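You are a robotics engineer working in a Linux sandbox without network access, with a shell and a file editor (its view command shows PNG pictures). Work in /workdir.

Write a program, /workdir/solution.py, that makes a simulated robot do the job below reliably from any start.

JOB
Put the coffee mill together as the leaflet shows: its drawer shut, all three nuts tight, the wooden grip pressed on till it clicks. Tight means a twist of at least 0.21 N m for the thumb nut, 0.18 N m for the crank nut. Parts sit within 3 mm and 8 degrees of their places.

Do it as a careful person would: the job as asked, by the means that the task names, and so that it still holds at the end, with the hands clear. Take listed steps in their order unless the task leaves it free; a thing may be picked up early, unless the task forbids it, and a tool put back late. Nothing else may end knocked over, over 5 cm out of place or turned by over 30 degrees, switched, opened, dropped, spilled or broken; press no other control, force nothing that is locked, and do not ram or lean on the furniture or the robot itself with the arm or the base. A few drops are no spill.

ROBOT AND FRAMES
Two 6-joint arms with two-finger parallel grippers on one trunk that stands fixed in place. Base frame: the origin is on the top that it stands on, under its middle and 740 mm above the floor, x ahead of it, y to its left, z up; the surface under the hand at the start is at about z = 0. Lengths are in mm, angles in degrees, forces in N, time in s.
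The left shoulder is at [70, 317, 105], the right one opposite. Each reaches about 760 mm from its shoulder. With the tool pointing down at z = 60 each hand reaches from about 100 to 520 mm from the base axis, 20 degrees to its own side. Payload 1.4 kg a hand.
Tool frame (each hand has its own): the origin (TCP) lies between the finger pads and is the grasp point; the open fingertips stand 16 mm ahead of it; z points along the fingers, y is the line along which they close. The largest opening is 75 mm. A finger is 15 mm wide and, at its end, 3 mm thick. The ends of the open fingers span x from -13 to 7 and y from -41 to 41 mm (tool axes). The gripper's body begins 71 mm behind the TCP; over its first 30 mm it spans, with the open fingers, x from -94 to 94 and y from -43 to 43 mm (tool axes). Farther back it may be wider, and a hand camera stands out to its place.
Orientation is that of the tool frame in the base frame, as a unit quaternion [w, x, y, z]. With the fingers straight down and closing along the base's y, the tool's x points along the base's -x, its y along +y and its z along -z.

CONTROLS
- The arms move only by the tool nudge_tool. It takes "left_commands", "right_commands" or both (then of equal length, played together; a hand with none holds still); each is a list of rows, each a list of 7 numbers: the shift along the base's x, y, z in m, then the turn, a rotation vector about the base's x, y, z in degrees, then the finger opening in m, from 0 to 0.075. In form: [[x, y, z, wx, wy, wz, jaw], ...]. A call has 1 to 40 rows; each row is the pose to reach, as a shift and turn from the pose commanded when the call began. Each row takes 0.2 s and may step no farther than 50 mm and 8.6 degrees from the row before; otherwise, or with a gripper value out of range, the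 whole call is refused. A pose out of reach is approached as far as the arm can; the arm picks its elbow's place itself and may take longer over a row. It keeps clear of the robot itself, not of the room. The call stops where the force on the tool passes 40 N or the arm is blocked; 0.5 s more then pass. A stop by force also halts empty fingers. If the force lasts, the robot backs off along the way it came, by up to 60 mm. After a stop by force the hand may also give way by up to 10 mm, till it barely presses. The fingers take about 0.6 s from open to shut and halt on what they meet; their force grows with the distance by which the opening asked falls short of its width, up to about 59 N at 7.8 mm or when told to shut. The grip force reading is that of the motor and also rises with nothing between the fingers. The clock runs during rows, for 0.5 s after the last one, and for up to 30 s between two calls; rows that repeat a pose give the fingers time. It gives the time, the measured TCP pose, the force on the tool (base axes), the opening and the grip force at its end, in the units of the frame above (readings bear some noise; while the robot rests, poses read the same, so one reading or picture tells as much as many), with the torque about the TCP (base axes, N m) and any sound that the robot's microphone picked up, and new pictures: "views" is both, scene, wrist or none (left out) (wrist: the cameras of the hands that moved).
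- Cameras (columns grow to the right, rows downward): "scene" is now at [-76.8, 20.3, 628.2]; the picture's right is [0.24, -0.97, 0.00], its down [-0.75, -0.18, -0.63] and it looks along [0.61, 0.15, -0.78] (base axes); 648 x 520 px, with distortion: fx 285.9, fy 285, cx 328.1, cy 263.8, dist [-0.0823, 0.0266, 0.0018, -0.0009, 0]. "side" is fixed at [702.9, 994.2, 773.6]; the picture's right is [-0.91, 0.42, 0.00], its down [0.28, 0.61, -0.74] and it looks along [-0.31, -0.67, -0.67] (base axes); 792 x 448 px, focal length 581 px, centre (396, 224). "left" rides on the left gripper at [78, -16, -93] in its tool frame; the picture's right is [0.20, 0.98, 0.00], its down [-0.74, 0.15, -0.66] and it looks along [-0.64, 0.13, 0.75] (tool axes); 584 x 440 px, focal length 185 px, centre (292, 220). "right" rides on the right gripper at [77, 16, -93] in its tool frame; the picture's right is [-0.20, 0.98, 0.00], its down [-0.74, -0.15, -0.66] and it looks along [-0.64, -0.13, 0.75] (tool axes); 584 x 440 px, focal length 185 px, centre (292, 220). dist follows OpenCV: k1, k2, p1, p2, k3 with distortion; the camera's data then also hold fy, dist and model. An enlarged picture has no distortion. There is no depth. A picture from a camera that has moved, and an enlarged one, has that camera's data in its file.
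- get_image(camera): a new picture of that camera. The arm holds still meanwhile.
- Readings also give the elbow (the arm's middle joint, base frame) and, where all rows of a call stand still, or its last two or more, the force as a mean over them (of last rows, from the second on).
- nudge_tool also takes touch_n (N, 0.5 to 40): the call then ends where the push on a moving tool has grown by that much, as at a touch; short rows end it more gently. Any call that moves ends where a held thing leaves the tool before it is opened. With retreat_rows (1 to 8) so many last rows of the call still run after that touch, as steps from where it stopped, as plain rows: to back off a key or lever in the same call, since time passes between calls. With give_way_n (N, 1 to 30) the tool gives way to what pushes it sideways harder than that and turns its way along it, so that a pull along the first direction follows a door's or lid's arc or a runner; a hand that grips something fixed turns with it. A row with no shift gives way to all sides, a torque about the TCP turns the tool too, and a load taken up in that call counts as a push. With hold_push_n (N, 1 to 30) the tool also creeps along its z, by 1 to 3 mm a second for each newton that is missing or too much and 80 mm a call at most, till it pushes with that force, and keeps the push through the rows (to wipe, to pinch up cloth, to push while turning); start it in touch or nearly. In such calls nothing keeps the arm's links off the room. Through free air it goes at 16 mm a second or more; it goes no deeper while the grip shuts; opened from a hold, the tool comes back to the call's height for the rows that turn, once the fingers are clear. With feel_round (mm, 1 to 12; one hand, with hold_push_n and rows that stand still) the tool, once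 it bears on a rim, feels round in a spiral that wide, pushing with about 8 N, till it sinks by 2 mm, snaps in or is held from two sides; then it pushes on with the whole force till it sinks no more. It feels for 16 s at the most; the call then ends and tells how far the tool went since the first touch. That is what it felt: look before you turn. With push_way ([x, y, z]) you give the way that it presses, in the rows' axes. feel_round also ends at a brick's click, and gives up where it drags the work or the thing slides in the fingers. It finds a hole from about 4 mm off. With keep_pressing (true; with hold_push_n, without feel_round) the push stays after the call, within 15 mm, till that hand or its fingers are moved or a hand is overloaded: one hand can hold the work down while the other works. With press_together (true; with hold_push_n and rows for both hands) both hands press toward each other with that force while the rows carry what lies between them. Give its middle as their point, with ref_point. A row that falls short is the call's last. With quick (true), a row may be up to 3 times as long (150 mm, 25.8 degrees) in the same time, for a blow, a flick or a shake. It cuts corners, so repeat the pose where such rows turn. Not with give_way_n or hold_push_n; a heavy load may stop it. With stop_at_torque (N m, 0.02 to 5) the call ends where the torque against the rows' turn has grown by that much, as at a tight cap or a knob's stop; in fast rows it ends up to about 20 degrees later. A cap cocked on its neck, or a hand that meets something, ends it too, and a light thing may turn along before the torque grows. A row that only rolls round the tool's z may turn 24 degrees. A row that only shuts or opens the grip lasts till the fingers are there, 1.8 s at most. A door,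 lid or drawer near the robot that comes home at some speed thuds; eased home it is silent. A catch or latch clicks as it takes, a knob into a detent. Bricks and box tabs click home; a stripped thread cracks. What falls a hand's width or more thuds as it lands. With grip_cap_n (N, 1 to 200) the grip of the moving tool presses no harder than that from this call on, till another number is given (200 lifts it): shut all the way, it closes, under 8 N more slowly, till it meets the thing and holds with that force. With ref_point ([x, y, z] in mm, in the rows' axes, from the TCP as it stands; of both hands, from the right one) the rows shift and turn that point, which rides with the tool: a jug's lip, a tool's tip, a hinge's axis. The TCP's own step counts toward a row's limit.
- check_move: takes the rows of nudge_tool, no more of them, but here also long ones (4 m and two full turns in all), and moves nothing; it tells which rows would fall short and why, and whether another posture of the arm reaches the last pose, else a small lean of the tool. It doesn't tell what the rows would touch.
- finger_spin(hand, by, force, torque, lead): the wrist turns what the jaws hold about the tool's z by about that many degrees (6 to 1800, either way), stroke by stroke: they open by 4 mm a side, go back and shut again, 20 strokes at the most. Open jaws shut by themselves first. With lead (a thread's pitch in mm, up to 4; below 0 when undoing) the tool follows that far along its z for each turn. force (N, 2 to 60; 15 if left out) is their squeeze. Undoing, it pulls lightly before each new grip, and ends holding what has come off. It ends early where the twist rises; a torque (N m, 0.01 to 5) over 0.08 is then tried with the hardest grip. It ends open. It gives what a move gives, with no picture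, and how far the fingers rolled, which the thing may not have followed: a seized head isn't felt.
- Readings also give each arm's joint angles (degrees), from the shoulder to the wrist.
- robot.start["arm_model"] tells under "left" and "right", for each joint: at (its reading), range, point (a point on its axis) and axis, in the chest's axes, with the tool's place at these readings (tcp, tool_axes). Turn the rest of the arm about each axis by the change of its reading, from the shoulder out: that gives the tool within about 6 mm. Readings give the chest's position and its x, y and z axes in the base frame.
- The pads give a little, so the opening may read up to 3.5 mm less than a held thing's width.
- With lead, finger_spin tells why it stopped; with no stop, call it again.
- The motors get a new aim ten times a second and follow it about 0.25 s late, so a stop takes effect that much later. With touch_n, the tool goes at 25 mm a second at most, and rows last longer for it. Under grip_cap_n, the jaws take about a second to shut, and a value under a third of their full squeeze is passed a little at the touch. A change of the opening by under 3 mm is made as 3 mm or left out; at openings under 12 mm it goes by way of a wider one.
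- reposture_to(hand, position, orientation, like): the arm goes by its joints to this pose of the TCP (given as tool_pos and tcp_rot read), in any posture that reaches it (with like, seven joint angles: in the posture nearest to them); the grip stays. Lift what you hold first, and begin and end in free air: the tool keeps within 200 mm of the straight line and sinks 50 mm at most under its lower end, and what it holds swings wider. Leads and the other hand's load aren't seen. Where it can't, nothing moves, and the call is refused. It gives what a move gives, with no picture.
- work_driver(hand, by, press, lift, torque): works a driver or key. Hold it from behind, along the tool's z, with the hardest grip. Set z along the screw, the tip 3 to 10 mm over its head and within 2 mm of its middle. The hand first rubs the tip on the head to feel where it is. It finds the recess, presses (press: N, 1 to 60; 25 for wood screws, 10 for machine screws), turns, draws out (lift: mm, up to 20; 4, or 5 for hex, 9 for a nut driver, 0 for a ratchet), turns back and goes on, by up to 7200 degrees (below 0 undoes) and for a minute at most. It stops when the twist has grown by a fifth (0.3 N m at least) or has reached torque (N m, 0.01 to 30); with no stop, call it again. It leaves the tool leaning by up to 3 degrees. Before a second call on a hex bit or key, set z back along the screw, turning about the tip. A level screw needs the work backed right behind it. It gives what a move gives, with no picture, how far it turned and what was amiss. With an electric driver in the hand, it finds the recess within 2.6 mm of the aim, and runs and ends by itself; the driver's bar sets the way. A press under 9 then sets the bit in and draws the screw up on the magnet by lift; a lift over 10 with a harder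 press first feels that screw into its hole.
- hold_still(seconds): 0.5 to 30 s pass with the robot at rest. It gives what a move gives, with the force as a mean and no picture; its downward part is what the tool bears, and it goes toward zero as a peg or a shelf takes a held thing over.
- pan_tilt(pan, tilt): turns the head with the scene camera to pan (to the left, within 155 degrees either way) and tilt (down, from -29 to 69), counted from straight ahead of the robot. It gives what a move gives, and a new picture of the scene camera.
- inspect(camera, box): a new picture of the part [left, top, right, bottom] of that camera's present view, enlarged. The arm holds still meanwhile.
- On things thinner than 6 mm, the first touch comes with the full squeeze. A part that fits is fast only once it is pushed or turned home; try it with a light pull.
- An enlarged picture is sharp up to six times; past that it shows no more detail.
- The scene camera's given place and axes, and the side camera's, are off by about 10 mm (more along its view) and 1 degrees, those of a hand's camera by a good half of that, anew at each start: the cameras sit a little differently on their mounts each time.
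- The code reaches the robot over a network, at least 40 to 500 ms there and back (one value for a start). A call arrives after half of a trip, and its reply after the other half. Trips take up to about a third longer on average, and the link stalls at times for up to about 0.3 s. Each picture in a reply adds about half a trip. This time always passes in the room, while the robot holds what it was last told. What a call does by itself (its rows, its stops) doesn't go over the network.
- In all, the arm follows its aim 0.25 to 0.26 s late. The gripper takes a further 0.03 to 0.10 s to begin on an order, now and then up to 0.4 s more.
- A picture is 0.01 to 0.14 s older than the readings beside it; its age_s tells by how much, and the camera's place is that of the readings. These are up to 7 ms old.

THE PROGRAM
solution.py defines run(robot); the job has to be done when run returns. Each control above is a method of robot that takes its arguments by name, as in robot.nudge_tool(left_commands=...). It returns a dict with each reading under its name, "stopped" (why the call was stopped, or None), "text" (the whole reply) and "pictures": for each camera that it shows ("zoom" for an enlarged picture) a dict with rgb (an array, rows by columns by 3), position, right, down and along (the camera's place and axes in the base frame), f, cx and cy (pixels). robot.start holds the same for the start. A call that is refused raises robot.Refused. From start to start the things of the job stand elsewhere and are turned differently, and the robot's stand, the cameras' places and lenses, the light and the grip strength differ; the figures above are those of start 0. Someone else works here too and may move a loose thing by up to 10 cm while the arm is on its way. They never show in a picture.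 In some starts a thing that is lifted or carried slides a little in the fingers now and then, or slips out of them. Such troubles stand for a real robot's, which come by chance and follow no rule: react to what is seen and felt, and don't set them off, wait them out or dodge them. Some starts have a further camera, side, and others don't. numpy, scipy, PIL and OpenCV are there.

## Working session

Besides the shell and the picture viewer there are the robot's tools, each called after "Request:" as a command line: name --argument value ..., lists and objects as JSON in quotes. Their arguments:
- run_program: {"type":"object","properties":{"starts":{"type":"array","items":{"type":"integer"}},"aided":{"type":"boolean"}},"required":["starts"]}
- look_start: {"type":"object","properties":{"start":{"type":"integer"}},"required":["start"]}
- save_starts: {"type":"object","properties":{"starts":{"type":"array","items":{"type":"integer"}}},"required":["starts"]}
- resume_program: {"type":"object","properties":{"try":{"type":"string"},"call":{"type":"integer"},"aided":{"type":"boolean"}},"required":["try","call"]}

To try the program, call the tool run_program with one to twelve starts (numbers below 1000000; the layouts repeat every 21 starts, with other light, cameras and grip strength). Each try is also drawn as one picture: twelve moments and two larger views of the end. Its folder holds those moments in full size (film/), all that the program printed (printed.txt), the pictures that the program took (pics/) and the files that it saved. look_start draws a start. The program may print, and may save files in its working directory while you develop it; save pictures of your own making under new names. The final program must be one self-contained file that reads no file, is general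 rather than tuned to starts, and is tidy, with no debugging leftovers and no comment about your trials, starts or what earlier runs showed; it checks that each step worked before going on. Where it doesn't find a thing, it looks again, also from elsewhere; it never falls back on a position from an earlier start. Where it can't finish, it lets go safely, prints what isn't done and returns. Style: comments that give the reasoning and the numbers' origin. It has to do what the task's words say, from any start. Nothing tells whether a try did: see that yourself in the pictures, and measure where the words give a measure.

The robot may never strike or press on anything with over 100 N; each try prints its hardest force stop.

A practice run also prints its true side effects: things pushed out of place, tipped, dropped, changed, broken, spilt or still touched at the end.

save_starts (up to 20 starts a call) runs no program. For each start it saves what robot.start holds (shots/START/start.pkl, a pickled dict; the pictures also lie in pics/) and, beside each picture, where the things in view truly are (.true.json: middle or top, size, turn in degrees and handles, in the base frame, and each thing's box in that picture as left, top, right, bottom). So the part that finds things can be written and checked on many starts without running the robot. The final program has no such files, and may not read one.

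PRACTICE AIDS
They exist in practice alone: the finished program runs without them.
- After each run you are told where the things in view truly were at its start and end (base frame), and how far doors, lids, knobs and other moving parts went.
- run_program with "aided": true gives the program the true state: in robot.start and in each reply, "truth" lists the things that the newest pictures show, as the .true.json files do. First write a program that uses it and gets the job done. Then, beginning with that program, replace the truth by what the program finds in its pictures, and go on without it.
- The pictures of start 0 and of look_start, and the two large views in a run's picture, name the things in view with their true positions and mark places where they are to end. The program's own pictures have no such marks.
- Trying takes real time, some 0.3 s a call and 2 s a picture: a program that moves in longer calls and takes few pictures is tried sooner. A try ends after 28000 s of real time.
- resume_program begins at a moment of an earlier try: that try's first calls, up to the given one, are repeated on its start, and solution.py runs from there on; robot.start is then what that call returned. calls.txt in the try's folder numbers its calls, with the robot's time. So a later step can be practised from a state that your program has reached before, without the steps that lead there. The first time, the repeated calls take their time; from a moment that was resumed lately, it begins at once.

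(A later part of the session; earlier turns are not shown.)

```bash
cd /workdir && cat src/l_hands.py src/j_grasps.py
```

```text
# --------------------------------------------------------------------------------------
# Taking, moving and putting down.
# --------------------------------------------------------------------------------------

class Hands(Planner):
    def __init__(self, robot):
        super().__init__(robot)
        self.under_way = None

    def begin(self, way):
        """Give the way's arm, with the other one out of its way."""
        arm, self.under_way = self.arms[way.side], way
        self.park(arm.other, avoid=way.balls)
        for T in way.tight:
            if not arm.may_reach(T, way.grasp.opening):
                self.shunned.append((way.side, T, math.inf))
                raise Barred("the arm would meet the robot")
        return arm

    def vet(self, way):
        """Find out whether a way is barred before anything is picked up for it."""
        if way.tight:
            self.begin(way)

    def settle(self, arm, T, within=0.45, tries=6):
        """The joints stick and stop some 0.5 mm off, at random; nudge them till the TCP is at T."""
        for _ in range(tries):
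            if norm((T[:3, 3] - arm.T[:3, 3]) * (1, 1, 0.5)) < within:
                return
            arm.trim(0.7)
            arm.play([arm.command_for(T)] * 2)

    def sink(self, arm, T, speed=25):
        """Lower the hand to T. Gives whether it got there: the joints' friction alone leaves it
        up to 1.2 mm short, and beyond that the arm bears on something with 3 N for each mm."""
        arm.line(T, speed=speed, rest=1)
        if 1.0 < arm.T[2, 3] - T[2, 3] < 2.0:
            arm.line(shifted(T, -1.5 * Z), speed=speed, rest=1)
        return arm.T[2, 3] - T[2, 3] < 1.0

    def come_in(self, arm, T, via):
        """The last of the way to a grasp, after the hand's droop has been made good."""
        arm.trim()
        arm.line(via, T, speed=60, rest=1)
        # Friction alone leaves it up to 5 mm off, but then one nudge helps.
        if norm(arm.T[:3, 3] - T[:3, 3]) < 7:
            self.settle(arm, T, 0.9, 1)
        if norm(arm.T[:3, 3] - T[:3, 3]) > 3.5:
            arm.line(via, speed=60)
            raise Trouble("the fingers meet something")
        self.settle(arm, T, 0.9, 1)

    def close_on(self, arm, grasp, what, back=None, **options):
        """The pads give, so the opening reads about a millimetre under the width."""
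        arm.grip(0, **options)
        if abs(arm.gap - grasp.width + 1) > 3:
            arm.grip(grasp.opening)
            arm.line(backed_off(arm.aimed, 30) if back is None else back, speed=60)
            raise Trouble(f"the fingers missed the {what}")

    def approach(self, arm, thing, way, distance=40):
        """Come near a thing on the table and look at it. Gives the way's goal as the hand's camera has it."""
        self.travel(arm, backed_off(way.goal @ way.grasp.tool, distance), way.grasp.opening)
        seen = self.sight_loose(thing, arm.side)
        if seen is None:
            self.forget(thing)
            raise Trouble(f"the {thing.kind.name} isn't where it was")
        before, T = thing.T, levelled(thing.kind, seen[1].T, thing.T)
        thing.lying, thing.doubt = shifted(T, (before - T)[2, 3] * Z), 3.0
        distance, angle = apart(before, thing.lying)
        if distance > 20 + thing.kind.radius / 5 or angle > 15:
            raise Trouble(f"the {thing.kind.name} has been moved")
        return T @ inv(before) @ way.goal

    def take_thing(self, thing, way):
        arm, grasp = self.begin(way), way.grasp
        seen = self.approach(arm, thing, way)
        T = seen @ grasp.tool
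        self.come_in(arm, T, backed_off(T, 20))
        self.close_on(arm, grasp, thing.kind.name)
        # Closing, the pads have centred it between them.
        hold = inv(arm.T) @ seen
        arm.held, arm.grasp, thing.holder = thing, grasp, arm
        arm.hold = shifted(hold, -(hold @ grasp.tool)[1, 3] * Y)
        arm.line(shifted(arm.aimed, 40 * Z) if thing.kind is SPINDLE else backed_off(arm.aimed, 32), speed=60, rest=1)
        arm.trim()
        self.check_hold(arm)

    @staticmethod
    def check_grip(arm):
        if arm.gap < arm.grasp.width - 4.5:
            raise Trouble(f"the {arm.held.kind.name} has slipped out")

    def check_hold(self, arm):
        """See that the thing is still in the fingers, and how."""
        self.check_grip(arm)
        return self.sight_held(arm) or self.sight_held(arm, slip=3)

    def let_go(self, arm, seat=None, more=10):
        thing = arm.held
        thing.seat, thing.holder, arm.held = seat, None, None
        arm.grip(min(75, arm.grasp.width + more))

    def put_down(self, way):
        arm = self.begin(way)
        thing = arm.held
        self.travel(arm, backed_off(way.goal @ inv(arm.hold), 30))
        arm.trim()
        self.check_hold(arm)
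        T = way.goal @ inv(arm.hold)
        arm.line(shifted(T, 5 * Z), speed=60)
        self.sink(arm, shifted(T, 0.5 * Z))
        thing.lying = levelled(thing.kind, thing.T, way.goal)
        thing.lying, thing.doubt = shifted(thing.lying, (way.goal - thing.lying)[2, 3] * Z), 3.0
        self.let_go(arm, more=14)
        arm.line(backed_off(arm.aimed, 35))
        arm.trim()

    def rake(self, thing, way):
        """Draw or push a thing along the table, and see how far it has come."""
        arm = self.begin(way)
        T = self.approach(arm, thing, way, 30) @ way.grasp.tool
        arm.trim()
        arm.line(shifted(T, 8 * Z), speed=40, rest=1)
        self.settle(arm, shifted(T, 8 * Z), 0.7, 3)
        arm.line(T, speed=20, rest=1)
        arm.line(shifted(T, way.extra), speed=25)
        arm.line(backed_off(shifted(T, way.extra), 30), rest=1)
        thing.lying, thing.doubt = shifted(thing.lying, way.extra / 2), 10.0
        seen = self.sight_loose(thing, arm.side)
        if seen:
            self.lay(thing, *seen)
        else:
            self.forget(thing)
            raise Trouble(f"the {thing.kind.name} was lost from sight")

    def clear(self, way, keep_out=None, depth=0):
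        """Move the first loose thing out of a way."""
        if depth > 2:
            raise Trouble("too much is in the way")
        self.shift(way.blockers[0], (), way.balls if keep_out is None else np.vstack([way.balls, keep_out]), depth + 1)

    def shift(self, thing, wanted=(), keep_out=None, depth=0):
        """Make one move toward having a thing where a wanted way can take it, or else out of the way."""
        judge = Judge(self, [thing])
        holds = ranked(way for side in SIDES for grasp in GRASPS[thing.kind] + SHIFTS.get(thing.kind, [])
                       for way in judge.picks(thing.kind, thing.T, side, grasp)[:1])
        far = min(norm(thing.middle - foot) for foot in ARM_FOOT.values()) > 560
        way = holds[0] if holds else self.rake_way(thing) if far else self.push_way(thing)
        if way is None:
            raise Trouble(f"the {thing.kind.name} is out of reach")
        if way.blockers:
            return self.clear(way, keep_out, depth)
        if not holds:
            return self.rake(thing, way)
        # A few of each arm's holds are enough to choose from.
        holds = [hold for side in SIDES for hold in [hold for hold in holds if hold.side == side and not hold.blockers][:4]]
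        plan = self.put_aside_way(thing, holds, wanted, keep_out) or self.put_aside_way(thing, holds, (), keep_out)
        if plan is None:
            raise Trouble(f"there is no room for the {thing.kind.name}")
        self.vet(plan[1])
        self.take_thing(thing, plan[0])
        return self.put_down(plan[1])

    def put_away(self, arm):
        """Put what the hand holds down on a free spot."""
        hold = Way(arm.side, Grasp(arm.grasp.width, inv(arm.hold)), None, 0, None, [])
        plan = self.put_aside_way(arm.held, [hold])
        if plan is None:
            raise Trouble(f"there is no room for the {arm.held.kind.name}")
        self.put_down(plan[1])

    def fetch(self, kind, find_ways):
        """Get a part into a hand such that one of the ways to put it on is open. Gives that way."""
        for _ in range(14):
            ways = find_ways()
            if not ways:
                raise Trouble(f"no hand can put the {kind.name} on")
            arm = next((arm for arm in self.arms.values() if arm.held), None)
            if arm:
                way = best(way for way in ways if way.side == arm.side and way.grasp is arm.grasp and arm.held.kind is kind)
                if way:
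                    self.begin(way)
                    return way
                self.put_away(arm)
            things = [thing for thing in self.things if thing.kind is kind and thing.seat is None]
            if ways[0].blockers and ways[0].blockers[0] not in things:
                self.clear(ways[0])
                continue
            # Putting it down and taking it anew is worth 12 points of a way's score.
            good = [way for way in ways if set(way.blockers) <= set(things) and (way.score > ways[0].score - 12 or kind is SPINDLE)]
            options = [(way.score + pick.score, thing, way, pick) for thing in things for judge in [Judge(self, [thing])]
                       for way in good for pick in judge.picks(kind, thing.T, way.side, way.grasp)[:1]]
            if options:
                _, thing, way, pick = max(options, key=lambda option: option[0])
                if not pick.blockers:
                    self.vet(way)
                    self.take_thing(thing, pick)
                    self.begin(way)
                    return way
                if thing.in_block:
                    self.clear(pick)
                    continue
            thing = min(things, key=lambda thing: norm(thing.middle - ARM_FOOT[ways[0].side]))
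            if thing.in_block:
                raise Trouble("no hand reaches both the spindle and the case")
            self.shift(thing, good[:6] or ways[:1])
        raise Trouble(f"the {kind.name} couldn't be brought to hand")

    def slide_case(self, way):
        """The case drags with some 12 N, which bends the soft wrist by 10 degrees. So it goes by short
        steps, each aimed past its goal by most of what the joints are lagging."""
        arm, grasp = self.begin(way), way.grasp
        self.travel(arm, shifted(self.bearings.case() @ grasp.tool, 35 * Z), grasp.opening)
        self.find_case(arm.side)
        T = self.bearings.case() @ grasp.tool
        self.come_in(arm, T, shifted(T, 15 * Z))
        self.close_on(arm, grasp, CASE.name)
        hold = inv(arm.T) @ self.bearings.case()
        try:
            for _ in range(70):
                now = arm.T @ hold
                now = flat(*now[:2, 3], yaw_of(now))
                self.bearings.forget_case(now, 6, 5)
                distance, angle = apart(now, way.goal)
                if distance < 5 and angle < 3 or arm.gap < grasp.width - 6:
                    break
                wanted = solve_arm(arm.side, between(now, way.goal, min(1, 12 / (distance + 1e-6), 5 / (angle + 1e-6))) @ inv(hold))
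                aimed = solve_arm(arm.side, arm.aim)
                if wanted is None or aimed is None:
                    break
                aim = forward(arm.side, aimed + 0.9 * (wanted - arm.true_q))
                arm.play([between(arm.aim, aim, share) for share in (1 / 3, 2 / 3, 1)], pressing=True)
        finally:
            arm.line(arm.T, rest=1)
            arm.grip(grasp.opening)
            arm.line(shifted(arm.aimed, 35 * Z), rest=1)
            arm.trim()
        if not self.find_case(arm.side):
            self.park(arm)
            if not self.find_case("scene"):
                raise Trouble("the case was lost from sight")

    def place_case(self, *needs):
        """Have the case stand where the last of these needs is met; if it has to move, preferably an earlier one."""
        for _ in range(20):
            if needs[-1](self.bearings.case()):
                return
            way = next(filter(None, map(self.case_move, needs)), None)
            if way is None:
                raise Trouble("there is no place for the case at which the hands can work")
            judge = Judge(self)
            for _ in range(12):
                way.blockers = judge.in_the_way(way.balls)[0]
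                if not way.blockers:
                    self.slide_case(way)
                    break
                self.clear(way)
                judge = Judge(self)
        raise Trouble("the case couldn't be brought within reach")


# --------------------------------------------------------------------------------------
# How each part can be gripped, and how it goes on.
# --------------------------------------------------------------------------------------

class Grasp:
    """The tool's pose in a part's frame, the width between the pads, and how much it is disliked."""

    def __init__(self, width, tool, cost=0.0, opening=None):
        self.width, self.tool, self.cost = width, tool, cost
        self.opening = min(75.0, width + 16) if opening is None else opening


def pinch(width, low, depth, lean, facing=0.0, point=(0, 0), cost=0.0):
    """The fingertips go down to `low`; the pads bear on `depth` mm above that, over `point`."""
    R = tool_rot(facing, lean)
    # The pad's middle line runs 19 degrees off the tool's z, and the tip is 11 mm wide.
    beyond = min(depth / 2 * math.tan(math.radians(lean - 19)), 10)
    tip = vec(*point, low + 5.5 * abs(math.sin(math.radians(lean)))) + beyond * along(facing)
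    return Grasp(width, pose(tip - R @ FINGER_TIP, R), cost + max(-lean, 0) / 10 + max(lean - 45, 0) / 10)


def pinch_at(width, point, lean, facing=0.0, cost=0.0):
    """A point is taken in the middle of the pads, 7 mm from their tips."""
    R = tool_rot(facing, lean)
    return Grasp(width, pose(point - R @ (-2, 0, FINGER_TIP[2] - 7), R), cost)


def clear_of(kind, grasps, play=2):
    """The grasps in which nothing but the pads touches the part."""
    blocks = placed_blocks(kind.blocks, np.eye(4))

    def clear(grasp, gap):
        balls = hand_balls(gap, vec(78, 0, -93))
        return gaps_to(blocks, np.c_[apply(grasp.tool, balls[:, :3]), balls[:, 3]]).min() > 0.3

    return [grasp for grasp in grasps if clear(grasp, grasp.width + play) and clear(grasp, grasp.opening)]


# Above the spindle the arm needs a lean of 35 or more. Past 48 the camera meets the table,
# unless the fingertips stay higher. Much lean also reaches farthest; leaning back reaches nearest.
LEANS = (-33, -20, 0, 15, 28, 35, 41, 47)
ROUND = range(0, 360, 15)
GRASPS = {kind: [pinch(*numbers, lean) for lean in LEANS] for kind, numbers in (
    (WASHER, (19, 1.5, 6)), (CONE, (24, 1.5, 4)), (SLEEVE, (18, 8, 14)), (THUMB_NUT, (28.8, 5, 8)), (COVER, (58, 8.5, 7)),
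    (GRIND_RING, (37, 2, 9)), (LOCK_RING, (26, 1.5, 6)), (CRANK_NUT, (27.4, 4, 10)), (BURR, (35.4, 10, 10)))}
GRASPS[COVER].append(pinch(58, 10, 4, 50, cost=2))
GRASPS[BURR].append(pinch(35.4, 13, 6, 51, cost=2))
GRASPS[SPINDLE] = clear_of(SPINDLE, [pinch(6, low, 25, lean, cost=abs(lean - 35) / 10) for low in (52, 72) for lean in (-10, 10, 25, 40, 55, 70)], 3)
GRASPS[HOPPER] = clear_of(HOPPER, [pinch(57, low, depth, lean, facing, cost=cost) for facing in range(0, 180, 15) for low, depth, leans, cost in (
    (25, 20, (15, 35, 45, 54), 0), (35, 20, (0, 45, 59), 1), (46, 9, (64,), 3)) for lean in leans])
GRASPS[CRANK] = clear_of(CRANK, [pinch(14, 1.5, 8, lean, facing, (32, 0)) for facing in (0, 180) for lean in LEANS]
                         + [pinch(23.8, 2.5, 10, lean, facing, cost=3) for facing in ROUND for lean in (0, 35, 46)]
                         + [pinch(8, 13, 12, lean, facing, (CRANK_THROW, 0), 9) for facing in ROUND for lean in (20, 50)])
# The grip lies on its side, so the lean on the mill is that on the table and 85 more.
GRASPS[GRIP] = ([pinch_at(24, (0, 0, 10), lean) for lean in (55, 65, 75, 85, 100, 115, 130)]
                + [pinch_at(24, (0, 0, 10), -lean, 180) for lean in (50, 65, 80, 95, 115)])
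# The drawer goes in held across its box or, less firmly, by its front.
GRASPS[DRAWER] = clear_of(DRAWER, [pinch(55, 18, 15, lean, facing, (0, y), y / 10) for lean in (-20, 0, 20, 35, 45, 52)
                                   for facing in (90, 270) for y in (14, 24, 34, 46)]
                          + [pinch(7.8, 37, 6, lean, facing, (0, -3.8), 6) for lean in (-15, 0, 15, 30, 45, 57) for facing in (0, 180)])
# Grasps that only serve to put a part elsewhere: the drawer by whichever end is in reach, the grip by its ends.
SHIFTS = {DRAWER: clear_of(DRAWER, [pinch(55, 24, 10, lean, facing, (0, y), 7) for lean in (45, 55) for facing in (90, 270) for y in (60, 82)]
                           + [pinch(width, low, 7, lean, facing + turn, point, 12) for lean in (45, 55) for turn in (0, 180) for width, low, facing, point in (
                               (7.8, 34, 0, (-22, -3.8)), (7.8, 34, 0, (22, -3.8)), (3.4, 26, 0, (0, 94.3)), (18.5, 19, 90, (0, -24)))]),
          GRIP: [Grasp(38, inv(GRIP.stances[0]) @ pinch(38, 7, 12, lean, facing, (19, 0)).tool, 8, 50) for lean in LEANS for facing in (90, 270)]}
# It is shut by the knob: pinched, or else pushed with the side of the shut fingers.
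DRAWER_SHUTS = (clear_of(DRAWER, [pinch(18.5, 19, 8, lean, facing, (0, -24)) for lean in (-25, -12, 0, 15, 40, 52) for facing in (90, 270)])
                + [Grasp(0, pinch(0, 17, 10, lean, facing, (0, -33.5)).tool, 6, 0) for lean in (-15, 0, 20, 35, 48) for facing in (0, 180)])
# The case can't be lifted. It is slid, pinched between the burr's recess and the top's edge.
CASE_GRASPS = [pinch(41.2, 82.5, 6, lean, facing, (0, y)) for lean in (-15, 0, 15, 30, 42, 52) for facing in (0, 180) for y in (-39.2, 39.2)]
# In the crank's frame: holding its pin, turning it by the grip, and squeezing the grip on against its underside.
PIN_GRASPS = [pinch_at(8, (CRANK_THROW, 0, 23), lean, facing) for lean in (50, 70, 90) for facing in ROUND]
KNOB_GRASPS = [pinch_at(27, (CRANK_THROW, 0, 34), lean, facing) for lean in (50, 70, 90) for facing in ROUND]
SQUEEZES = [Grasp(48, pose((CRANK_THROW, 0, 26), tool_rot(facing, 90) @ rz(roll)) @ pose((3, 0, -3)), opening=75) for facing in ROUND for roll in (-90, 90)]
# Holes by which a thing out of reach can be raked in: their middles and radii.
HOOKS = {kind: [((0, 0, kind.height), 4.8)] for kind in (WASHER, THUMB_NUT, COVER, GRIND_RING, LOCK_RING)}
HOOKS.update({BURR: [((0, 0, BURR.height), 13.9)], CRANK: [((0, 0, 13.6), 4)], HOPPER: [((x, 0, 5.2), 4.9) for x in (-STUD_OUT, STUD_OUT)],
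              DRAWER: [((0, y, 35.4), 20) for y in (24, 48, 72)]})


def likes(kind, T=None):
    """The turns about its own axis that leave a part as it was; none count while it lies on its side."""
    lying = T is not None and 45 < tilt_of(T) < 135
    return [pose(R=rz(turn)) for turn in ([0] if lying else range(0, 360, kind.period or 15))]


def backed_off(T, distance):
    """The pose from which the tool comes in: between straight above and straight behind."""
    return shifted(T, distance * unit(2 * Z - T[:3, 2]))


class Fitting:
    """How a part goes on; all heights are those of its bottom. It ends at `seat`, may catch at the
    `gates` unless it is within `capture` mm, and is let go at `release`. Where its turn matters,
    a miss is also answered with the `twists`."""

    def __init__(self, seat, gates, capture, release=None, twists=(0,), hover=None):
        self.seat, self.gates, self.capture, self.twists = seat, gates, capture, twists
        self.release = seat if release is None else release
        self.hover = gates[0] + 12 if hover is None else hover


SPINDLE_TOP, SQUARE_END = SPINDLE_FOOT + SPINDLE_LENGTH, SPINDLE_FOOT + SQUARE_TOP
DRAWER_SEAT = pose((0, -54.9, 14))
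# The first three rings slide the last of their way, since the hand can't follow them down the spindle.
FITTINGS = {BURR: Fitting(HEX_FLOOR, [CASE_TOP], 1.3, twists=(0, 0, 3, -3)),
            SPINDLE: Fitting(SPINDLE_FOOT, [HEX_FLOOR], 1.3, hover=114),
            WASHER: Fitting(85, [SPINDLE_TOP, SQUARE_END], 3, 140),
            CONE: Fitting(93, [SPINDLE_TOP, SQUARE_END], 3, 140),
            SLEEVE: Fitting(115, [SPINDLE_TOP, SQUARE_END], 3, 135),
            HOPPER: Fitting(CASE_TOP, [STUD_TOP], 1.6, twists=(0, 0, 1.5, -1.5), hover=SPINDLE_TOP + 8),
            THUMB_NUT: Fitting(94.6, [STUD_TOP], 1.5, 102.3),
            COVER: Fitting(142, [SPINDLE_TOP, SQUARE_END, 147.3], 2.5),
            GRIND_RING: Fitting(158, [SPINDLE_TOP, SQUARE_END], 3, 159.5),
            LOCK_RING: Fitting(170, [SPINDLE_TOP, SQUARE_END], 3, 171.5),
            CRANK: Fitting(178, [SPINDLE_TOP, SQUARE_END], 1.2, twists=(0, 0, 14, -14, 30, -30)),
            CRANK_NUT: Fitting(191.4, [SPINDLE_TOP], 1.5, 198),
            GRIP: Fitting(188, [206], 1.4, 194)}


def seat_of(kind, crank=0.0, stud=0.0):
    """A part's place in the case's frame, when the crank points that way."""
    if kind is DRAWER:
        return DRAWER_SEAT
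    T = flat(stud, 0, crank if kind in (CRANK, GRIP) else 0, FITTINGS[kind].seat)
    return T @ pose((CRANK_THROW, 0, 0)) if kind is GRIP else T


def mill_blocks(C, before, crank=0.0):
    """The case at C with the parts that go on before this one. The thumb nuts hide beside the hopper."""
    kinds = itertools.takewhile(lambda kind: kind is not before, [DRAWER, *FITTINGS])
    return [placed_blocks(CASE.blocks, C)] + [placed_blocks(kind.blocks, C @ seat_of(kind, crank)) for kind in kinds if kind is not THUMB_NUT]
```

```bash
cd /workdir && cat src/i_survey.py src/f_room.py
```

```text
# --------------------------------------------------------------------------------------
# Finding the things.
# --------------------------------------------------------------------------------------

WANTED = (LEAFLET, CASE, BLOCK, DRAWER, HOPPER, CRANK, COVER, BURR, GRIND_RING, GRIP, THUMB_NUT, THUMB_NUT,
          CRANK_NUT, LOCK_RING, CONE, SLEEVE, WASHER)


def parked(side, azimuth):
    """Drawn back and up, over everything but the leaflet."""
    return pose(ARM_FOOT[side] * (1, 1, 0) + 190 * along(azimuth) + 270 * Z, tool_rot(azimuth, 45))


class Survey(Bench):
    def __init__(self, robot):
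        super().__init__(robot)
        self.table = None           # the table's outline, as far as it has been seen
        self.refuted = []           # faint finds that a closer look didn't bear out

    def missing(self):
        kinds = list(WANTED)
        for thing in self.things:
            if thing.kind in kinds and not thing.unsure:
                kinds.remove(thing.kind)
        return kinds

    def surroundings(self):
        """The wall behind the leaflet, and a ceiling over whatever hasn't been found yet."""
        blocks = []
        missing = [kind for kind in self.missing() if kind is not LEAFLET]
        if missing:
            tallest = max(SPINDLE_IN_BLOCK + SPINDLE_LENGTH if kind is BLOCK else kind.height for kind in missing)
            blocks.append(placed_blocks([slab(-2000, 2000, -2000, 2000, 0, tallest)], np.eye(4)))
        if LEAFLET not in self.missing():
            T = self.the(LEAFLET).T
            edge = max(((self.table - T[:2, 3]) @ T[:2, 1]).max(), LEAFLET.blocks[0, 1] * 2)
            blocks.append(placed_blocks([slab(-2000, 2000, edge, edge + 500, 0, 2000)], T))
        return blocks

    def on_table(self, points):
        """How far inside the table's outline these points lie."""
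        sides = np.roll(self.table, -1, 0) - self.table
        inward = np.c_[-sides[:, 1], sides[:, 0]] / np.linalg.norm(sides, axis=1, keepdims=True)
        return ((np.atleast_2d(points)[:, None, :2] - self.table) * inward).sum(2).min(1)

    def trace_table(self, colours):
        rim = colours.view.on_level(colours.table_hull, 0)[:, :2]
        rim = np.vstack([rim] + ([] if self.table is None else [self.table]))
        self.table = cv2.convexHull(np.clip(rim, -2000, 2000).astype(np.float32))[:, 0].astype(float)

    def park(self, *arms, avoid=None):
        """Out of the scene camera's way, and clear of the balls to avoid: straight ahead, or as near to that as may be."""
        for arm in arms or self.arms.values():
            room, outward = self.room(arm), np.sign(ARM_FOOT[arm.side][1])

            def clearance(T):
                if avoid is None:
                    return min(room.at(T, 75), 35)
                return min(room.at(T, 75), 35, least_gap(self.arm_balls(arm.side, solve_arm(arm.side, T), 75), avoid) - 25)

            T = max((parked(arm.side, outward * azimuth) for azimuth in (5, 18, 32, -10, 48, 65, 85, 105)), key=clearance)
            if apart(T, arm.T)[0] > 15:
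                self.travel(arm, T)

    @staticmethod
    def lay(thing, view, fit):
        """Take a thing's place from a fit. A camera's aim is good to 0.15 degrees on the head and
        0.6 on a hand, which tells the more the flatter it looks across the table."""
        thing.lying = on_the_table(view, thing.kind, fit.T, thing.lying)
        sight = thing.middle - view.camera[:3, 3]
        thing.doubt = 2 + math.radians(0.15 if view.name == "scene" else 0.6) * (sight @ sight) / abs(sight[2])

    def identify(self, colours, blob, kinds, toppled=False):
        """Which of these kinds shows on this blob, by its colours and then by its edges. Gives the thing or None."""
        view, guesses = colours.view, []
        for kind in set(kinds):
            if colours.area(kind.paint, blob) > 0.2 * kind.paint_area:
                for stance in kind.stances[:None if toppled else 1]:
                    guesses += [(score, kind, T) for score, T in colours.guess(kind, stance, blob)[:3] if score > 0.25]
        guesses.sort(key=lambda guess: -guess[0])
        best, found = 1.15, None
        for score, kind, T in guesses[:6]:
            if score < guesses[0][0] - 0.25:
                continue
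            thing = Thing(kind, T, self)
            slide = 1.5 + kind.radius / 15
            prior = self.bearings.doubt(view, thing.placed, thing.middle) * 0.25 + spread((slide, slide, 0.3), (0.2, 0.2, 6))
            fit = locate(view, kind.mesh, T, prior, thing.middle, self.others_than(near=thing.middle),
                         (0, -6, 6) if kind.radius > 40 and T[2, 2] > 0.9 else (0,), 3)
            score, shown = colours.agreement(kind.mesh, fit.T)
            self.note(kind, fit, score, shown)
            if fit.cover > 0.35 and score[0] > 0.4 and shown[0] > 0.35 and fit.cover + score[0] > best:
                self.lay(thing, view, fit)
                best, found = fit.cover + score[0], thing
                # The corner of a half hidden thing can pass for a small one with a merit of up to 1.3.
                thing.faint = best < 1.38 or shown[0] < 0.8
                refuted = any(other.kind is kind and norm(other.middle - thing.middle) < 15 for other in self.refuted)
                if thing.faint and refuted or shown[0] < (0.45 if best > 1.45 else 0.65):
                    found = None
        return found

    def find_leaflet(self, colours):
        """It is too like the wall to be told by its colour, so its foot is looked for."""
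        view, best, found = colours.view, 1.2, None
        bare = colours.like("table")
        for T in colours.straight_feet(420):
            fit = locate(view, LEAFLET.mesh, T, spread((12, 5, 8), (0.6, 0.6, 2), T), tries=3)
            # The fit may catch on the printed frame, so it only tells the place along the foot's line.
            T = shifted(T, T[:3, 0] * (T[:3, 0] @ (on_the_table(view, LEAFLET, fit.T, T) - T)[:3, 3]))
            # A strip of table lies before its foot; behind the board none shows.
            front, face = (view.project(apply(T, [(x, y, z) for x in range(-200, 201, 10) for y, z in rows]))
                           for rows in ([(-20, 0)], [(10, 17), (35, 60), (70, 120), (130, 225)]))
            free = view.sample(front, 1 - colours.covered) * view.inside(front)
            score = (view.sample(front, bare) * free).sum() / (free.sum() + 3) - 3 * view.sample(face, bare).mean()
            self.note(LEAFLET, fit, [score], [free.mean()])
            if fit.cover > 0.45 and fit.cover + score > best:
                best, found = fit.cover + score, Thing(LEAFLET, T, self)
        if found:
            self.things.append(found)
            self.cover(colours, found)

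    def note(self, *a):
        pass

    def adopt(self, thing):
        self.things.append(thing)
        if thing.kind is CASE:
            self.bearings.forget_case(thing.lying, 20, 3)
        if thing.kind is BLOCK and not any(other.kind is SPINDLE for other in self.things):
            self.things.append(Thing(SPINDLE, shifted(thing.T, SPINDLE_IN_BLOCK * Z), self))

    def search(self, name, kinds=WANTED, toppled=False):
        """Look for the missing ones of these kinds with a camera. Gives the wide picture's colours."""
        wide = self.colours(self.look(name))
        if name == "scene":
            self.trace_table(wide)
        if LEAFLET in kinds and LEAFLET in self.missing():
            self.find_leaflet(wide)
        tried = []
        while True:
            wanted = [kind for kind in self.missing() if kind in kinds and kind is not LEAFLET]
            blobs = [(blob, wide.view.on_level(blob.mean(0), 0)) for blob in wide.blobs()] if wanted else []
            blobs = [(blob, p) for blob, p in blobs if all(norm(p - before) > 12 for before in tried)
                     and min(norm(p - foot) for foot in ARM_FOOT.values()) < 900 and norm(p - wide.view.camera[:3, 3]) < wide.view.f * 4.5
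                     and any(wide.area(kind.paint, blob) > 0.1 * kind.paint_area for kind in wanted)]
            if not blobs or len(tried) > 40:
                return wide
            blob, p = blobs[0]
            tried.append(p)
            close = self.colours(self.look(name, wide.view.on_level(blob, 10), 25))
            for blob in close.blobs():
                # What touches the picture's edge gets a picture of its own.
                mine = close.view.inside(blob, 12).all() or norm(close.view.on_level(blob.mean(0), 0) - p) < 40
                while mine and len(blob) > 30:
                    thing = self.identify(close, blob, [kind for kind in wanted if kind in self.missing()], toppled)
                    if not thing:
                        break
                    self.adopt(thing)
                    self.cover(wide, thing)
                    self.cover(close, thing)
                    blob = blob[close.covered[blob[:, 1], blob[:, 0]] == 0]

    def viewpoints(self, arm, target, distances):
        """Tool poses from which the hand camera sees a point above its fingers, nearest first."""
        room, eye = self.room(arm), self.bearings.mount(arm.side)[:3, 3]
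        bearing = heading(target - ARM_FOOT[arm.side])
        for distance in distances:
            found = []
            for swing, down, skew in itertools.product((0, -35, 35, -70, 70), (30, 42, 54, 66, 78), (0, -25, 25)):
                R = tool_rot(bearing + swing + skew, 80 - down)
                T = pose(target - distance * rz(bearing + swing) @ ry(down)[:, 0] - R @ eye, R)
                if slack(arm.side, T) > 5 and room.at(T, 75) > 22:
                    ray = np.linspace(apply(T, eye), target, 40)[:-3]
                    if gaps_to(room.solids, np.c_[ray, np.zeros(len(ray))]).min() > 5:
                        found.append(T)
            if found:
                yield found

    def calibrate(self, arm, count=5):
        """Sight the case from postures as unlike each other as may be."""
        target = apply(self.the(CASE).T, (0, 0, 92))
        rings = self.viewpoints(arm, target, (210, 270, 340, 420, 510, 610, 720))
        poses = [T for ring_ in itertools.islice(rings, 2) for T in ring_]
        joints = np.array([solve_arm(arm.side, T) for T in poses]).reshape(-1, 6) * (1, 1, 1, 1, 1, 0.6)
        done, unlike = 0, -np.abs(joints - np.median(joints, 0)).sum(1) if poses else []
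        for attempt in range(min(len(poses), count + 4)):
            k = int(np.argmax(unlike))
            distances = np.linalg.norm(joints - joints[k], axis=1)
            unlike = np.minimum(unlike, distances) if attempt else distances
            try:
                self.travel(arm, poses[k])
            except Trouble:
                continue
            done += self.sight_case(arm.side) is not None
            if done == count:
                break
        if done < 2:
            raise Trouble(f"the {arm.side} hand's camera can't make out the case")

    def go_and_see(self, target, distances):
        """Bring a hand camera to where it sees a point, steeply and from near by. Gives that arm, or None."""
        options = [(norm(T[:3, 3] - target) + 200 * abs(T[2, 2] + 0.9), arm, T) for arm in self.arms.values()
                   if not arm.held for T in next(self.viewpoints(arm, target, distances), [])]
        for _, arm, T in sorted(options, key=lambda option: option[0])[:3]:
            try:
                self.travel(arm, T)
                return arm
            except Trouble:
                continue
        return None

    def find_all(self, toppled=False):
        """Search till nothing is missing: with the scene camera, then with the hands behind whatever hid the table from it."""
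        ticks = np.arange(-900, 900, 25.0)
        cells = np.array([(x, y, 8) for x in ticks for y in ticks])
        reach = np.min([np.linalg.norm(cells - foot, axis=1) for foot in ARM_FOOT.values()], 0)
        cells = cells[(reach < 800) & (reach > 65) & (self.on_table(cells) > 10)]
        cells = cells[gaps_to(self.room(self.arms["left"]).solids, np.c_[cells, np.full(len(cells), 8)]).min(1) > 0]
        # The parts were laid out around the case, so the cells near it are the likeliest.
        unseen = np.exp(-np.linalg.norm(cells - self.the(CASE).middle, axis=1) / 250)

        def sweep(name):
            wide = self.search(name, toppled=toppled)
            at = wide.view.project(cells)
            near = wide.view.inside(at) & (wide.view.local(cells)[:, 2] > 20) & (np.linalg.norm(wide.view.local(cells), axis=1) < wide.view.f * 4)
            # A blob that wasn't recognised stays worth another look.
            unseen[near] *= 1 - 0.9 * wide.view.sample(at[near], wide.like("table") * (1 - wide.covered))

        sweep("scene")
        for _ in range(30):
            glimpsed = next((thing for thing in self.things if (thing.faint or thing.doubt > 9) and (thing.loose or thing.kind is BLOCK)), None)
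            if glimpsed:
                arm = self.confirm(glimpsed)
            elif self.missing():
                nearness = np.exp(-(np.linalg.norm(cells[:, None] - cells, axis=2) / 50) ** 2).astype(np.float32)
                k = int(np.argmax(unseen * (nearness @ unseen)))
                unseen *= 1 - 0.6 * nearness[k]
                arm = self.go_and_see(cells[k], (260, 340, 430, 530))
            else:
                return
            if arm and self.missing():
                sweep(arm.side)
                if self.missing():
                    self.park(arm)
                    sweep("scene")
        if self.missing():
            raise Trouble("not found: " + ", ".join(kind.name for kind in self.missing()))

    def confirm(self, thing):
        """Take a closer look at what was seen faintly or from afar. Gives the arm that looked, or None."""
        arm = self.go_and_see(thing.middle, (220, 280, 340))
        seen = arm and self.sight_loose(thing, arm.side)
        if seen:
            self.lay(thing, *seen)
            if thing.kind is BLOCK and self.the(SPINDLE).in_block:
                self.the(SPINDLE).lying = shifted(thing.T, SPINDLE_IN_BLOCK * Z)
        elif arm and thing.faint:
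            self.refuted.append(thing)
            self.forget(thing)
        thing.faint, thing.doubt = False, min(thing.doubt, 9)
        return arm

    def forget(self, thing):
        """The spindle is found by its block, so the two are forgotten together."""
        pair = (BLOCK, SPINDLE) if thing.kind in (BLOCK, SPINDLE) and self.the(SPINDLE).in_block else ()
        self.things = [other for other in self.things if other is not thing and other.kind not in pair]

    def find_case(self, name):
        """Sight the case, which may have been nudged or even moved."""
        for shift, turn, least in ((0.3, 0.2, 0.45), (4, 3, 0.5), (35, 10, 0.55)):
            before = self.bearings.P.copy()
            self.bearings.loosen_case(shift, turn)
            if self.sight_case(name, least):
                return True
            self.bearings.P = before
        return False

    def check_things(self):
        """Someone else works here too: see that no bare table shows where a thing was, and find what has gone."""
        view = self.look("scene")
        bare = Colours(view, self.table_tints["scene"]).like("table")
        for thing in [thing for thing in self.things if thing.loose or thing.kind in (CASE, BLOCK)]:
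            points, paints, shown = patches(view, thing.kind.mesh, thing.T, self.others_than(thing, near=thing.middle), 80)
            at = view.project(apply(thing.T, points[shown & (paints != "mirror")]))
            at = at[view.sample(at, view.blind) == 0]
            if len(at) < 12 or view.sample(at, bare).mean() < (0.1 if thing.kind is CASE else 0.25 if thing.kind.radius > 25 else 0.5):
                continue
            if thing.kind is CASE:
                self.find_case("scene")
                continue
            seen = thing.loose and self.sight_loose(thing, "scene")
            if seen:
                self.lay(thing, *seen)
            else:
                self.forget(thing)
        if self.missing():
            self.search("scene", toppled=True)
        if self.missing() or any(thing.faint for thing in self.things if thing.loose):
            self.park()
            self.find_all(toppled=True)

    def look_round(self, kind, *others):
        """Find one big thing, if need be with the head turned; others are taken along."""
        pan, tilt = self.robot.start["head pan, tilt"]
        self.search("scene", (kind, *others))
        for aside, up in ((20, 8), (-20, 8), (45, 0), (-45, 0), (0, 20)):
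            if kind in self.missing():
                self.turn_head(pan + aside, tilt - up)
                self.search("scene", (kind,))
                self.turn_head(pan, tilt)
        if kind in self.missing():
            raise Trouble(f"the {kind.name} isn't in sight")

    def survey(self):
        for arm in self.arms.values():
            if not self.things and arm.T[2, 3] < 240:
                arm.line(shifted(arm.T, 20 * Z))
                arm.follow([arm.true_q, solve_arm(arm.side, parked(arm.side, arm.q[0]))], rest=1)
            for jaw in (45, 75):
                arm.grip(jaw)
                self.sight_fingers(arm)
        self.look_round(LEAFLET, CASE)
        self.park()
        self.look_round(CASE, BLOCK)
        self.sight_case("scene")
        for arm in sorted(self.arms.values(), key=lambda arm: norm(ARM_FOOT[arm.side] - self.the(CASE).middle)):
            self.calibrate(arm)
            self.park(arm)
        # The scene camera's place is better known now, so what it saw is looked at anew.
        self.sight_case("scene")
        leaflet = self.the(LEAFLET)
        self.things, self.table, self.refuted = [self.the(CASE)], None, []
        self.search("scene", (LEAFLET,))
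        if LEAFLET in self.missing():
            self.things.append(leaflet)
        self.find_all()


# --------------------------------------------------------------------------------------
# Keeping clear. The arm is a heap of balls (x, y, z, radius); everything else is blocks.
# --------------------------------------------------------------------------------------

def finger_balls():
    balls = []
    for z in (13.9, 10, 5, 0, -6, -13, -21, -30, -40, -50):
        front, back, thick = (np.interp(z, FINGER[:, 0], FINGER[:, k]) for k in (2, 3, 5))
        radius = thick / 2
        count = int((front - back) / max(5, 1.5 * radius)) + 1
        balls += [(x, radius, z, radius) for x in np.linspace(back + 0.7 * radius, front - 0.7 * radius, count)]
    return np.array(balls + [(x, 16, -60, 12) for x in np.linspace(-84, -4, 6)])


FINGER_BALLS = finger_balls()
FINGERS = slice(12, 12 + 2 * len(FINGER_BALLS))         # where they are among a whole arm's balls
# The rack housing and the motor behind it, each with 3 mm to spare.
BODY_BALLS = np.array([(x, y, -74, 15) for x in np.linspace(-79, -9, 5) for y in np.linspace(-34, 34, 5)]
                      + [(-44, 0, z, 34) for z in (-100, -125, -150)] + [(-76, 0, -105, 20)])
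# What is always there: the head's pole, and the arms' columns and foot plates.
POLE = [post(45, 0, 70), post(28, 70, 700)]
FOOT = [post(52, 0, 150), slab(-39, 39, -102, 102, 0, 11)]
FIXTURES = [lathe([(52, 0), (52, 20), (28, 70)], "black", False, 12), lathe([(26, z) for z in range(0, 560, 60)], "black", False, 12).at(pose(R=ry(-16)))] + [
    mesh.at(flat(*ARM_FOOT[side][:2])) for side in SIDES
    for mesh in (cuboid(-37, 37, -101, 101, 0, 8, "black"), lathe([(42, 0), (56, 80), (56, 150)], "black", False, 12))]
SPHERE = np.array([unit(v) for v in itertools.product((-1, 0, 1), repeat=3) if any(v)])


def hand_balls(gap, camera):
    one = FINGER_BALLS + (0, gap / 2, 0, 0)
    stalk = [(*(vec(-16, 0, -110) * (1 - share) + camera * share), 8) for share in np.linspace(0.1, 0.85, 7)]
    return np.vstack([one, one * (1, -1, 1, 1), BODY_BALLS, stalk, [(*(camera + (5, 0, -6)), 19)]])


def link_balls(side, q):
    """Balls of the upper arm, forearm and wrist, with 8 mm to spare; and the tool's pose."""
    shoulder, elbow, wrist, cross, T = arm_points(side, q)
    knee = elbow + rz(q[0]) @ ry(q[1] + q[2]) @ vec(FOREARM[0], 0, 55)
    steps = np.linspace(0, 1, 5)[:, None]
    centres = np.vstack([shoulder + (0.2 + 0.8 * steps) * (elbow - shoulder), knee + steps * (wrist - knee), (wrist + cross) / 2, cross])
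    return np.c_[centres, [50] * 5 + [42] * 5 + [45, 45]], T


def placed_blocks(blocks, T):
    """Blocks in the base frame: x, y, cosine, sine, half length, half width, rounding, bottom, top."""
    blocks = np.asarray(blocks, float)
    centres = apply(T, np.c_[blocks[:, :2], np.zeros(len(blocks))])
    return np.c_[centres[:, :2], np.tile(T[:2, 0], (len(blocks), 1)), blocks[:, 2:5], blocks[:, 5:] + T[2, 3]]


def gaps_to(blocks, balls):
    """The distance from each ball (rows) to each block (columns); below 0 they overlap."""
    dx, dy = balls[:, :1] - blocks[:, 0], balls[:, 1:2] - blocks[:, 1]
    u = np.abs(dx * blocks[:, 2] + dy * blocks[:, 3]) - blocks[:, 4]
    v = np.abs(dy * blocks[:, 2] - dx * blocks[:, 3]) - blocks[:, 5]
    aside = np.hypot(np.maximum(u, 0), np.maximum(v, 0)) + np.minimum(np.maximum(u, v), 0) - blocks[:, 6]
    above = np.maximum(blocks[:, 7] - balls[:, 2:3], balls[:, 2:3] - blocks[:, 8])
    return np.hypot(np.maximum(aside, 0), np.maximum(above, 0)) + np.minimum(np.maximum(aside, above), 0) - balls[:, 3:]


def blocks_near(blocks, balls):
    reach = blocks[:, 4:7].sum(1, keepdims=True) + 60
    return ((blocks[:, :2] + reach > balls[:, :2].min(0)) & (blocks[:, :2] - reach < balls[:, :2].max(0))).all(1)


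def least_gap(balls, others):
    return float((np.linalg.norm(balls[:, None, :3] - others[:, :3], axis=2) - balls[:, 3:] - others[:, 3]).min())


def balls_of(kind):
    """Balls that fill a part's blocks, for when it is carried."""
    balls = []
    for x, y, a, b, rounding, low, high in kind.blocks:
        half = vec(a + rounding, b + rounding, (high - low) / 2)
        radius = min(half.min(), 12)
        grid = [np.linspace(-h + radius, h - radius, math.ceil((h - radius) / max(radius, 6)) + 1) for h in half]
        for u, v, w in itertools.product(*grid):
            out = math.hypot(u, v) / max(rounding - radius, 1e-6) if a == b == 0 else 0
            balls.append((x + u / max(out, 1), y + v / max(out, 1), (low + high) / 2 + w, radius))
    return np.array(balls)


class Room:
    """What one arm has to keep clear of, and paths through it."""

    def __init__(self, side, camera, blocks, other_arm, limits=()):
        self.side, self.camera, self.other_arm = side, camera, other_arm
        own, other = (placed_blocks(FOOT, flat(*ARM_FOOT[name][:2])) for name in (side, SIDES[side == "left"]))
        self.column, self.solids = own[:1], np.vstack([placed_blocks(POLE, np.eye(4)), own[1:], other, *blocks])
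        self.robot = np.vstack([self.solids[:len(POLE)], own, other, placed_blocks([post(75, 0, 400)], flat(*other[0, :2]))])
        self.limits = list(limits)          # the wall and the like, which only the arm's far half can reach
        self._hands = {}

    def balls(self, q, gap, load=None):
        """The arm at these true joint angles; `load` is balls in the tool frame."""
        if gap not in self._hands:
            self._hands[gap] = hand_balls(gap, self.camera)
        hand = self._hands[gap] if load is None else np.vstack([self._hands[gap], load])
        links, T = link_balls(self.side, q)
        return np.vstack([links, np.c_[apply(T, hand[:, :3]), hand[:, 3]]])

    def gaps(self, q, balls):
        """The clearance of each ball."""
        links, hand = balls[:FINGERS.start], balls[FINGERS.start:]
        gaps = balls[:, 2] - balls[:, 3]
        # With the wrist over its own column, the controller no longer knows which way to swing.
        own = min(gaps_to(self.column, hand).min() - 3, least_gap(hand[-40:], links[:4]),
                  ((links[[9, 11], :2] - ARM_FOOT[self.side][:2]) @ along(q[0])[:2]).min() - 50)
        # The controller itself keeps the arm off the robot, so a third of the margin does there.
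        gaps[0] = min(gaps[0], 3 * own, *(gaps_to(limit, balls[5:]).min() for limit in self.limits))
        if self.other_arm is not None:
            gaps[0] = min(gaps[0], least_gap(balls[::2], self.other_arm) - 15)
        near = blocks_near(self.solids, balls)
        return np.minimum(gaps, gaps_to(self.solids[near], balls).min(1)) if near.any() else gaps

    def crowding(self, balls):
        """By how much the arm comes within 55 mm of the robot, where the controller may refuse to go."""
        return max(55 - gaps_to(self.robot, balls[5::2]).min(), 0)

    def at_joints(self, q, gap, load=None):
        return float(self.gaps(q, self.balls(q, gap, load)).min())

    def at(self, T, gap, load=None):
        """The clearance at a tool pose; -99 if it is out of reach."""
        q = solve_arm(self.side, T)
        return -99.0 if q is None or (q < JOINT_LOW).any() or (q > JOINT_HIGH).any() else self.at_joints(q, gap, load)

    def free_run(self, a, b, gap, load, margin):
        """Whether the straight run between two sets of joint angles keeps the margin."""
        # The most that any point of the arm moves, in mm for each degree of each joint.
        travel = float(np.abs(b - a) @ vec(11, 11, 8, 5, 3.5, 2.2))
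        done = 0.0
        while done < travel:
            clear = self.at_joints(a + (b - a) * done / travel, gap, load)
            if clear < margin:
                return False
            done += max(6.0, min(clear, 60) - margin / 2)
        return True

    def path(self, a, b, gap, load=None, margin=18):
        """Joint angles to pass through from a to b, or None. Grows a tree from each end."""
        # The ends may lie close to things, so each first rises to where the margin holds.
        ends = [self.way_out(q, gap, load, margin) for q in (a, b)]
        margin = min(margin, *(self.at_joints(end[-1], gap, load) - 1 for end in ends))
        if margin < 2:
            return None

        def free(p, q):
            return self.free_run(p, q, gap, load, margin)

        dice = np.random.default_rng(0)
        trees = [[[end[-1]]] for end in ends]
        way = [ends[0][-1], ends[1][-1]] if free(ends[0][-1], ends[1][-1]) else None
        for attempt in range(600):
            if way:
                break
            # Halfway and higher is tried first; later the guesses stray ever farther.
            guess = a + (b - a) * dice.uniform(-0.1, 1.1, 6) + dice.normal(0, min(8 + attempt, 40), 6) - vec(0, 20, 5, 15, 0, 0) * dice.uniform(0, 1.5)
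            guess = np.clip(guess, JOINT_LOW + vec(0, 0, 15, 0, 0, 0), JOINT_HIGH)
            if self.at_joints(guess, gap, load) < margin:
                continue
            grown = []
            for tree in trees:
                branch = min(tree, key=lambda branch: norm(branch[-1] - guess))
                if free(branch[-1], guess):
                    tree.append(branch + [guess])
                    grown.append(tree[-1])
            if len(grown) == 2:
                way = grown[0] + grown[1][-2::-1]
        if way is None:
            return None
        short = [way[0]]
        while len(way) > 1:
            way = way[next(k for k in range(len(way) - 1, 0, -1) if k == 1 or free(way[0], way[k])):]
            short.append(way[0])
        return ends[0][:-1] + short + ends[1][-2::-1]

    def way_out(self, q, gap, load, margin):
        """Short steps from q, each to more clearance, till the margin holds."""
        way, clear = [q], self.at_joints(q, gap, load)
        while clear < margin + 2 and len(way) < 12:
            T = forward(self.side, way[-1])
            inward = unit((ARM_FOOT[self.side] - T[:3, 3]) * (1, 1, 0))
            steps = [shifted(T, 8 * unit(d)) for d in (Z, -T[:3, 2], Z + inward, inward, Z - inward, Z + T[:3, 1], Z - T[:3, 1])]
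            gained, best = max(((self.at(step, gap, load), step) for step in steps), key=lambda pair: pair[0])
            if gained < clear + 0.3:
                break
            way.append(solve_arm(self.side, best))
            clear = gained
        return way
```

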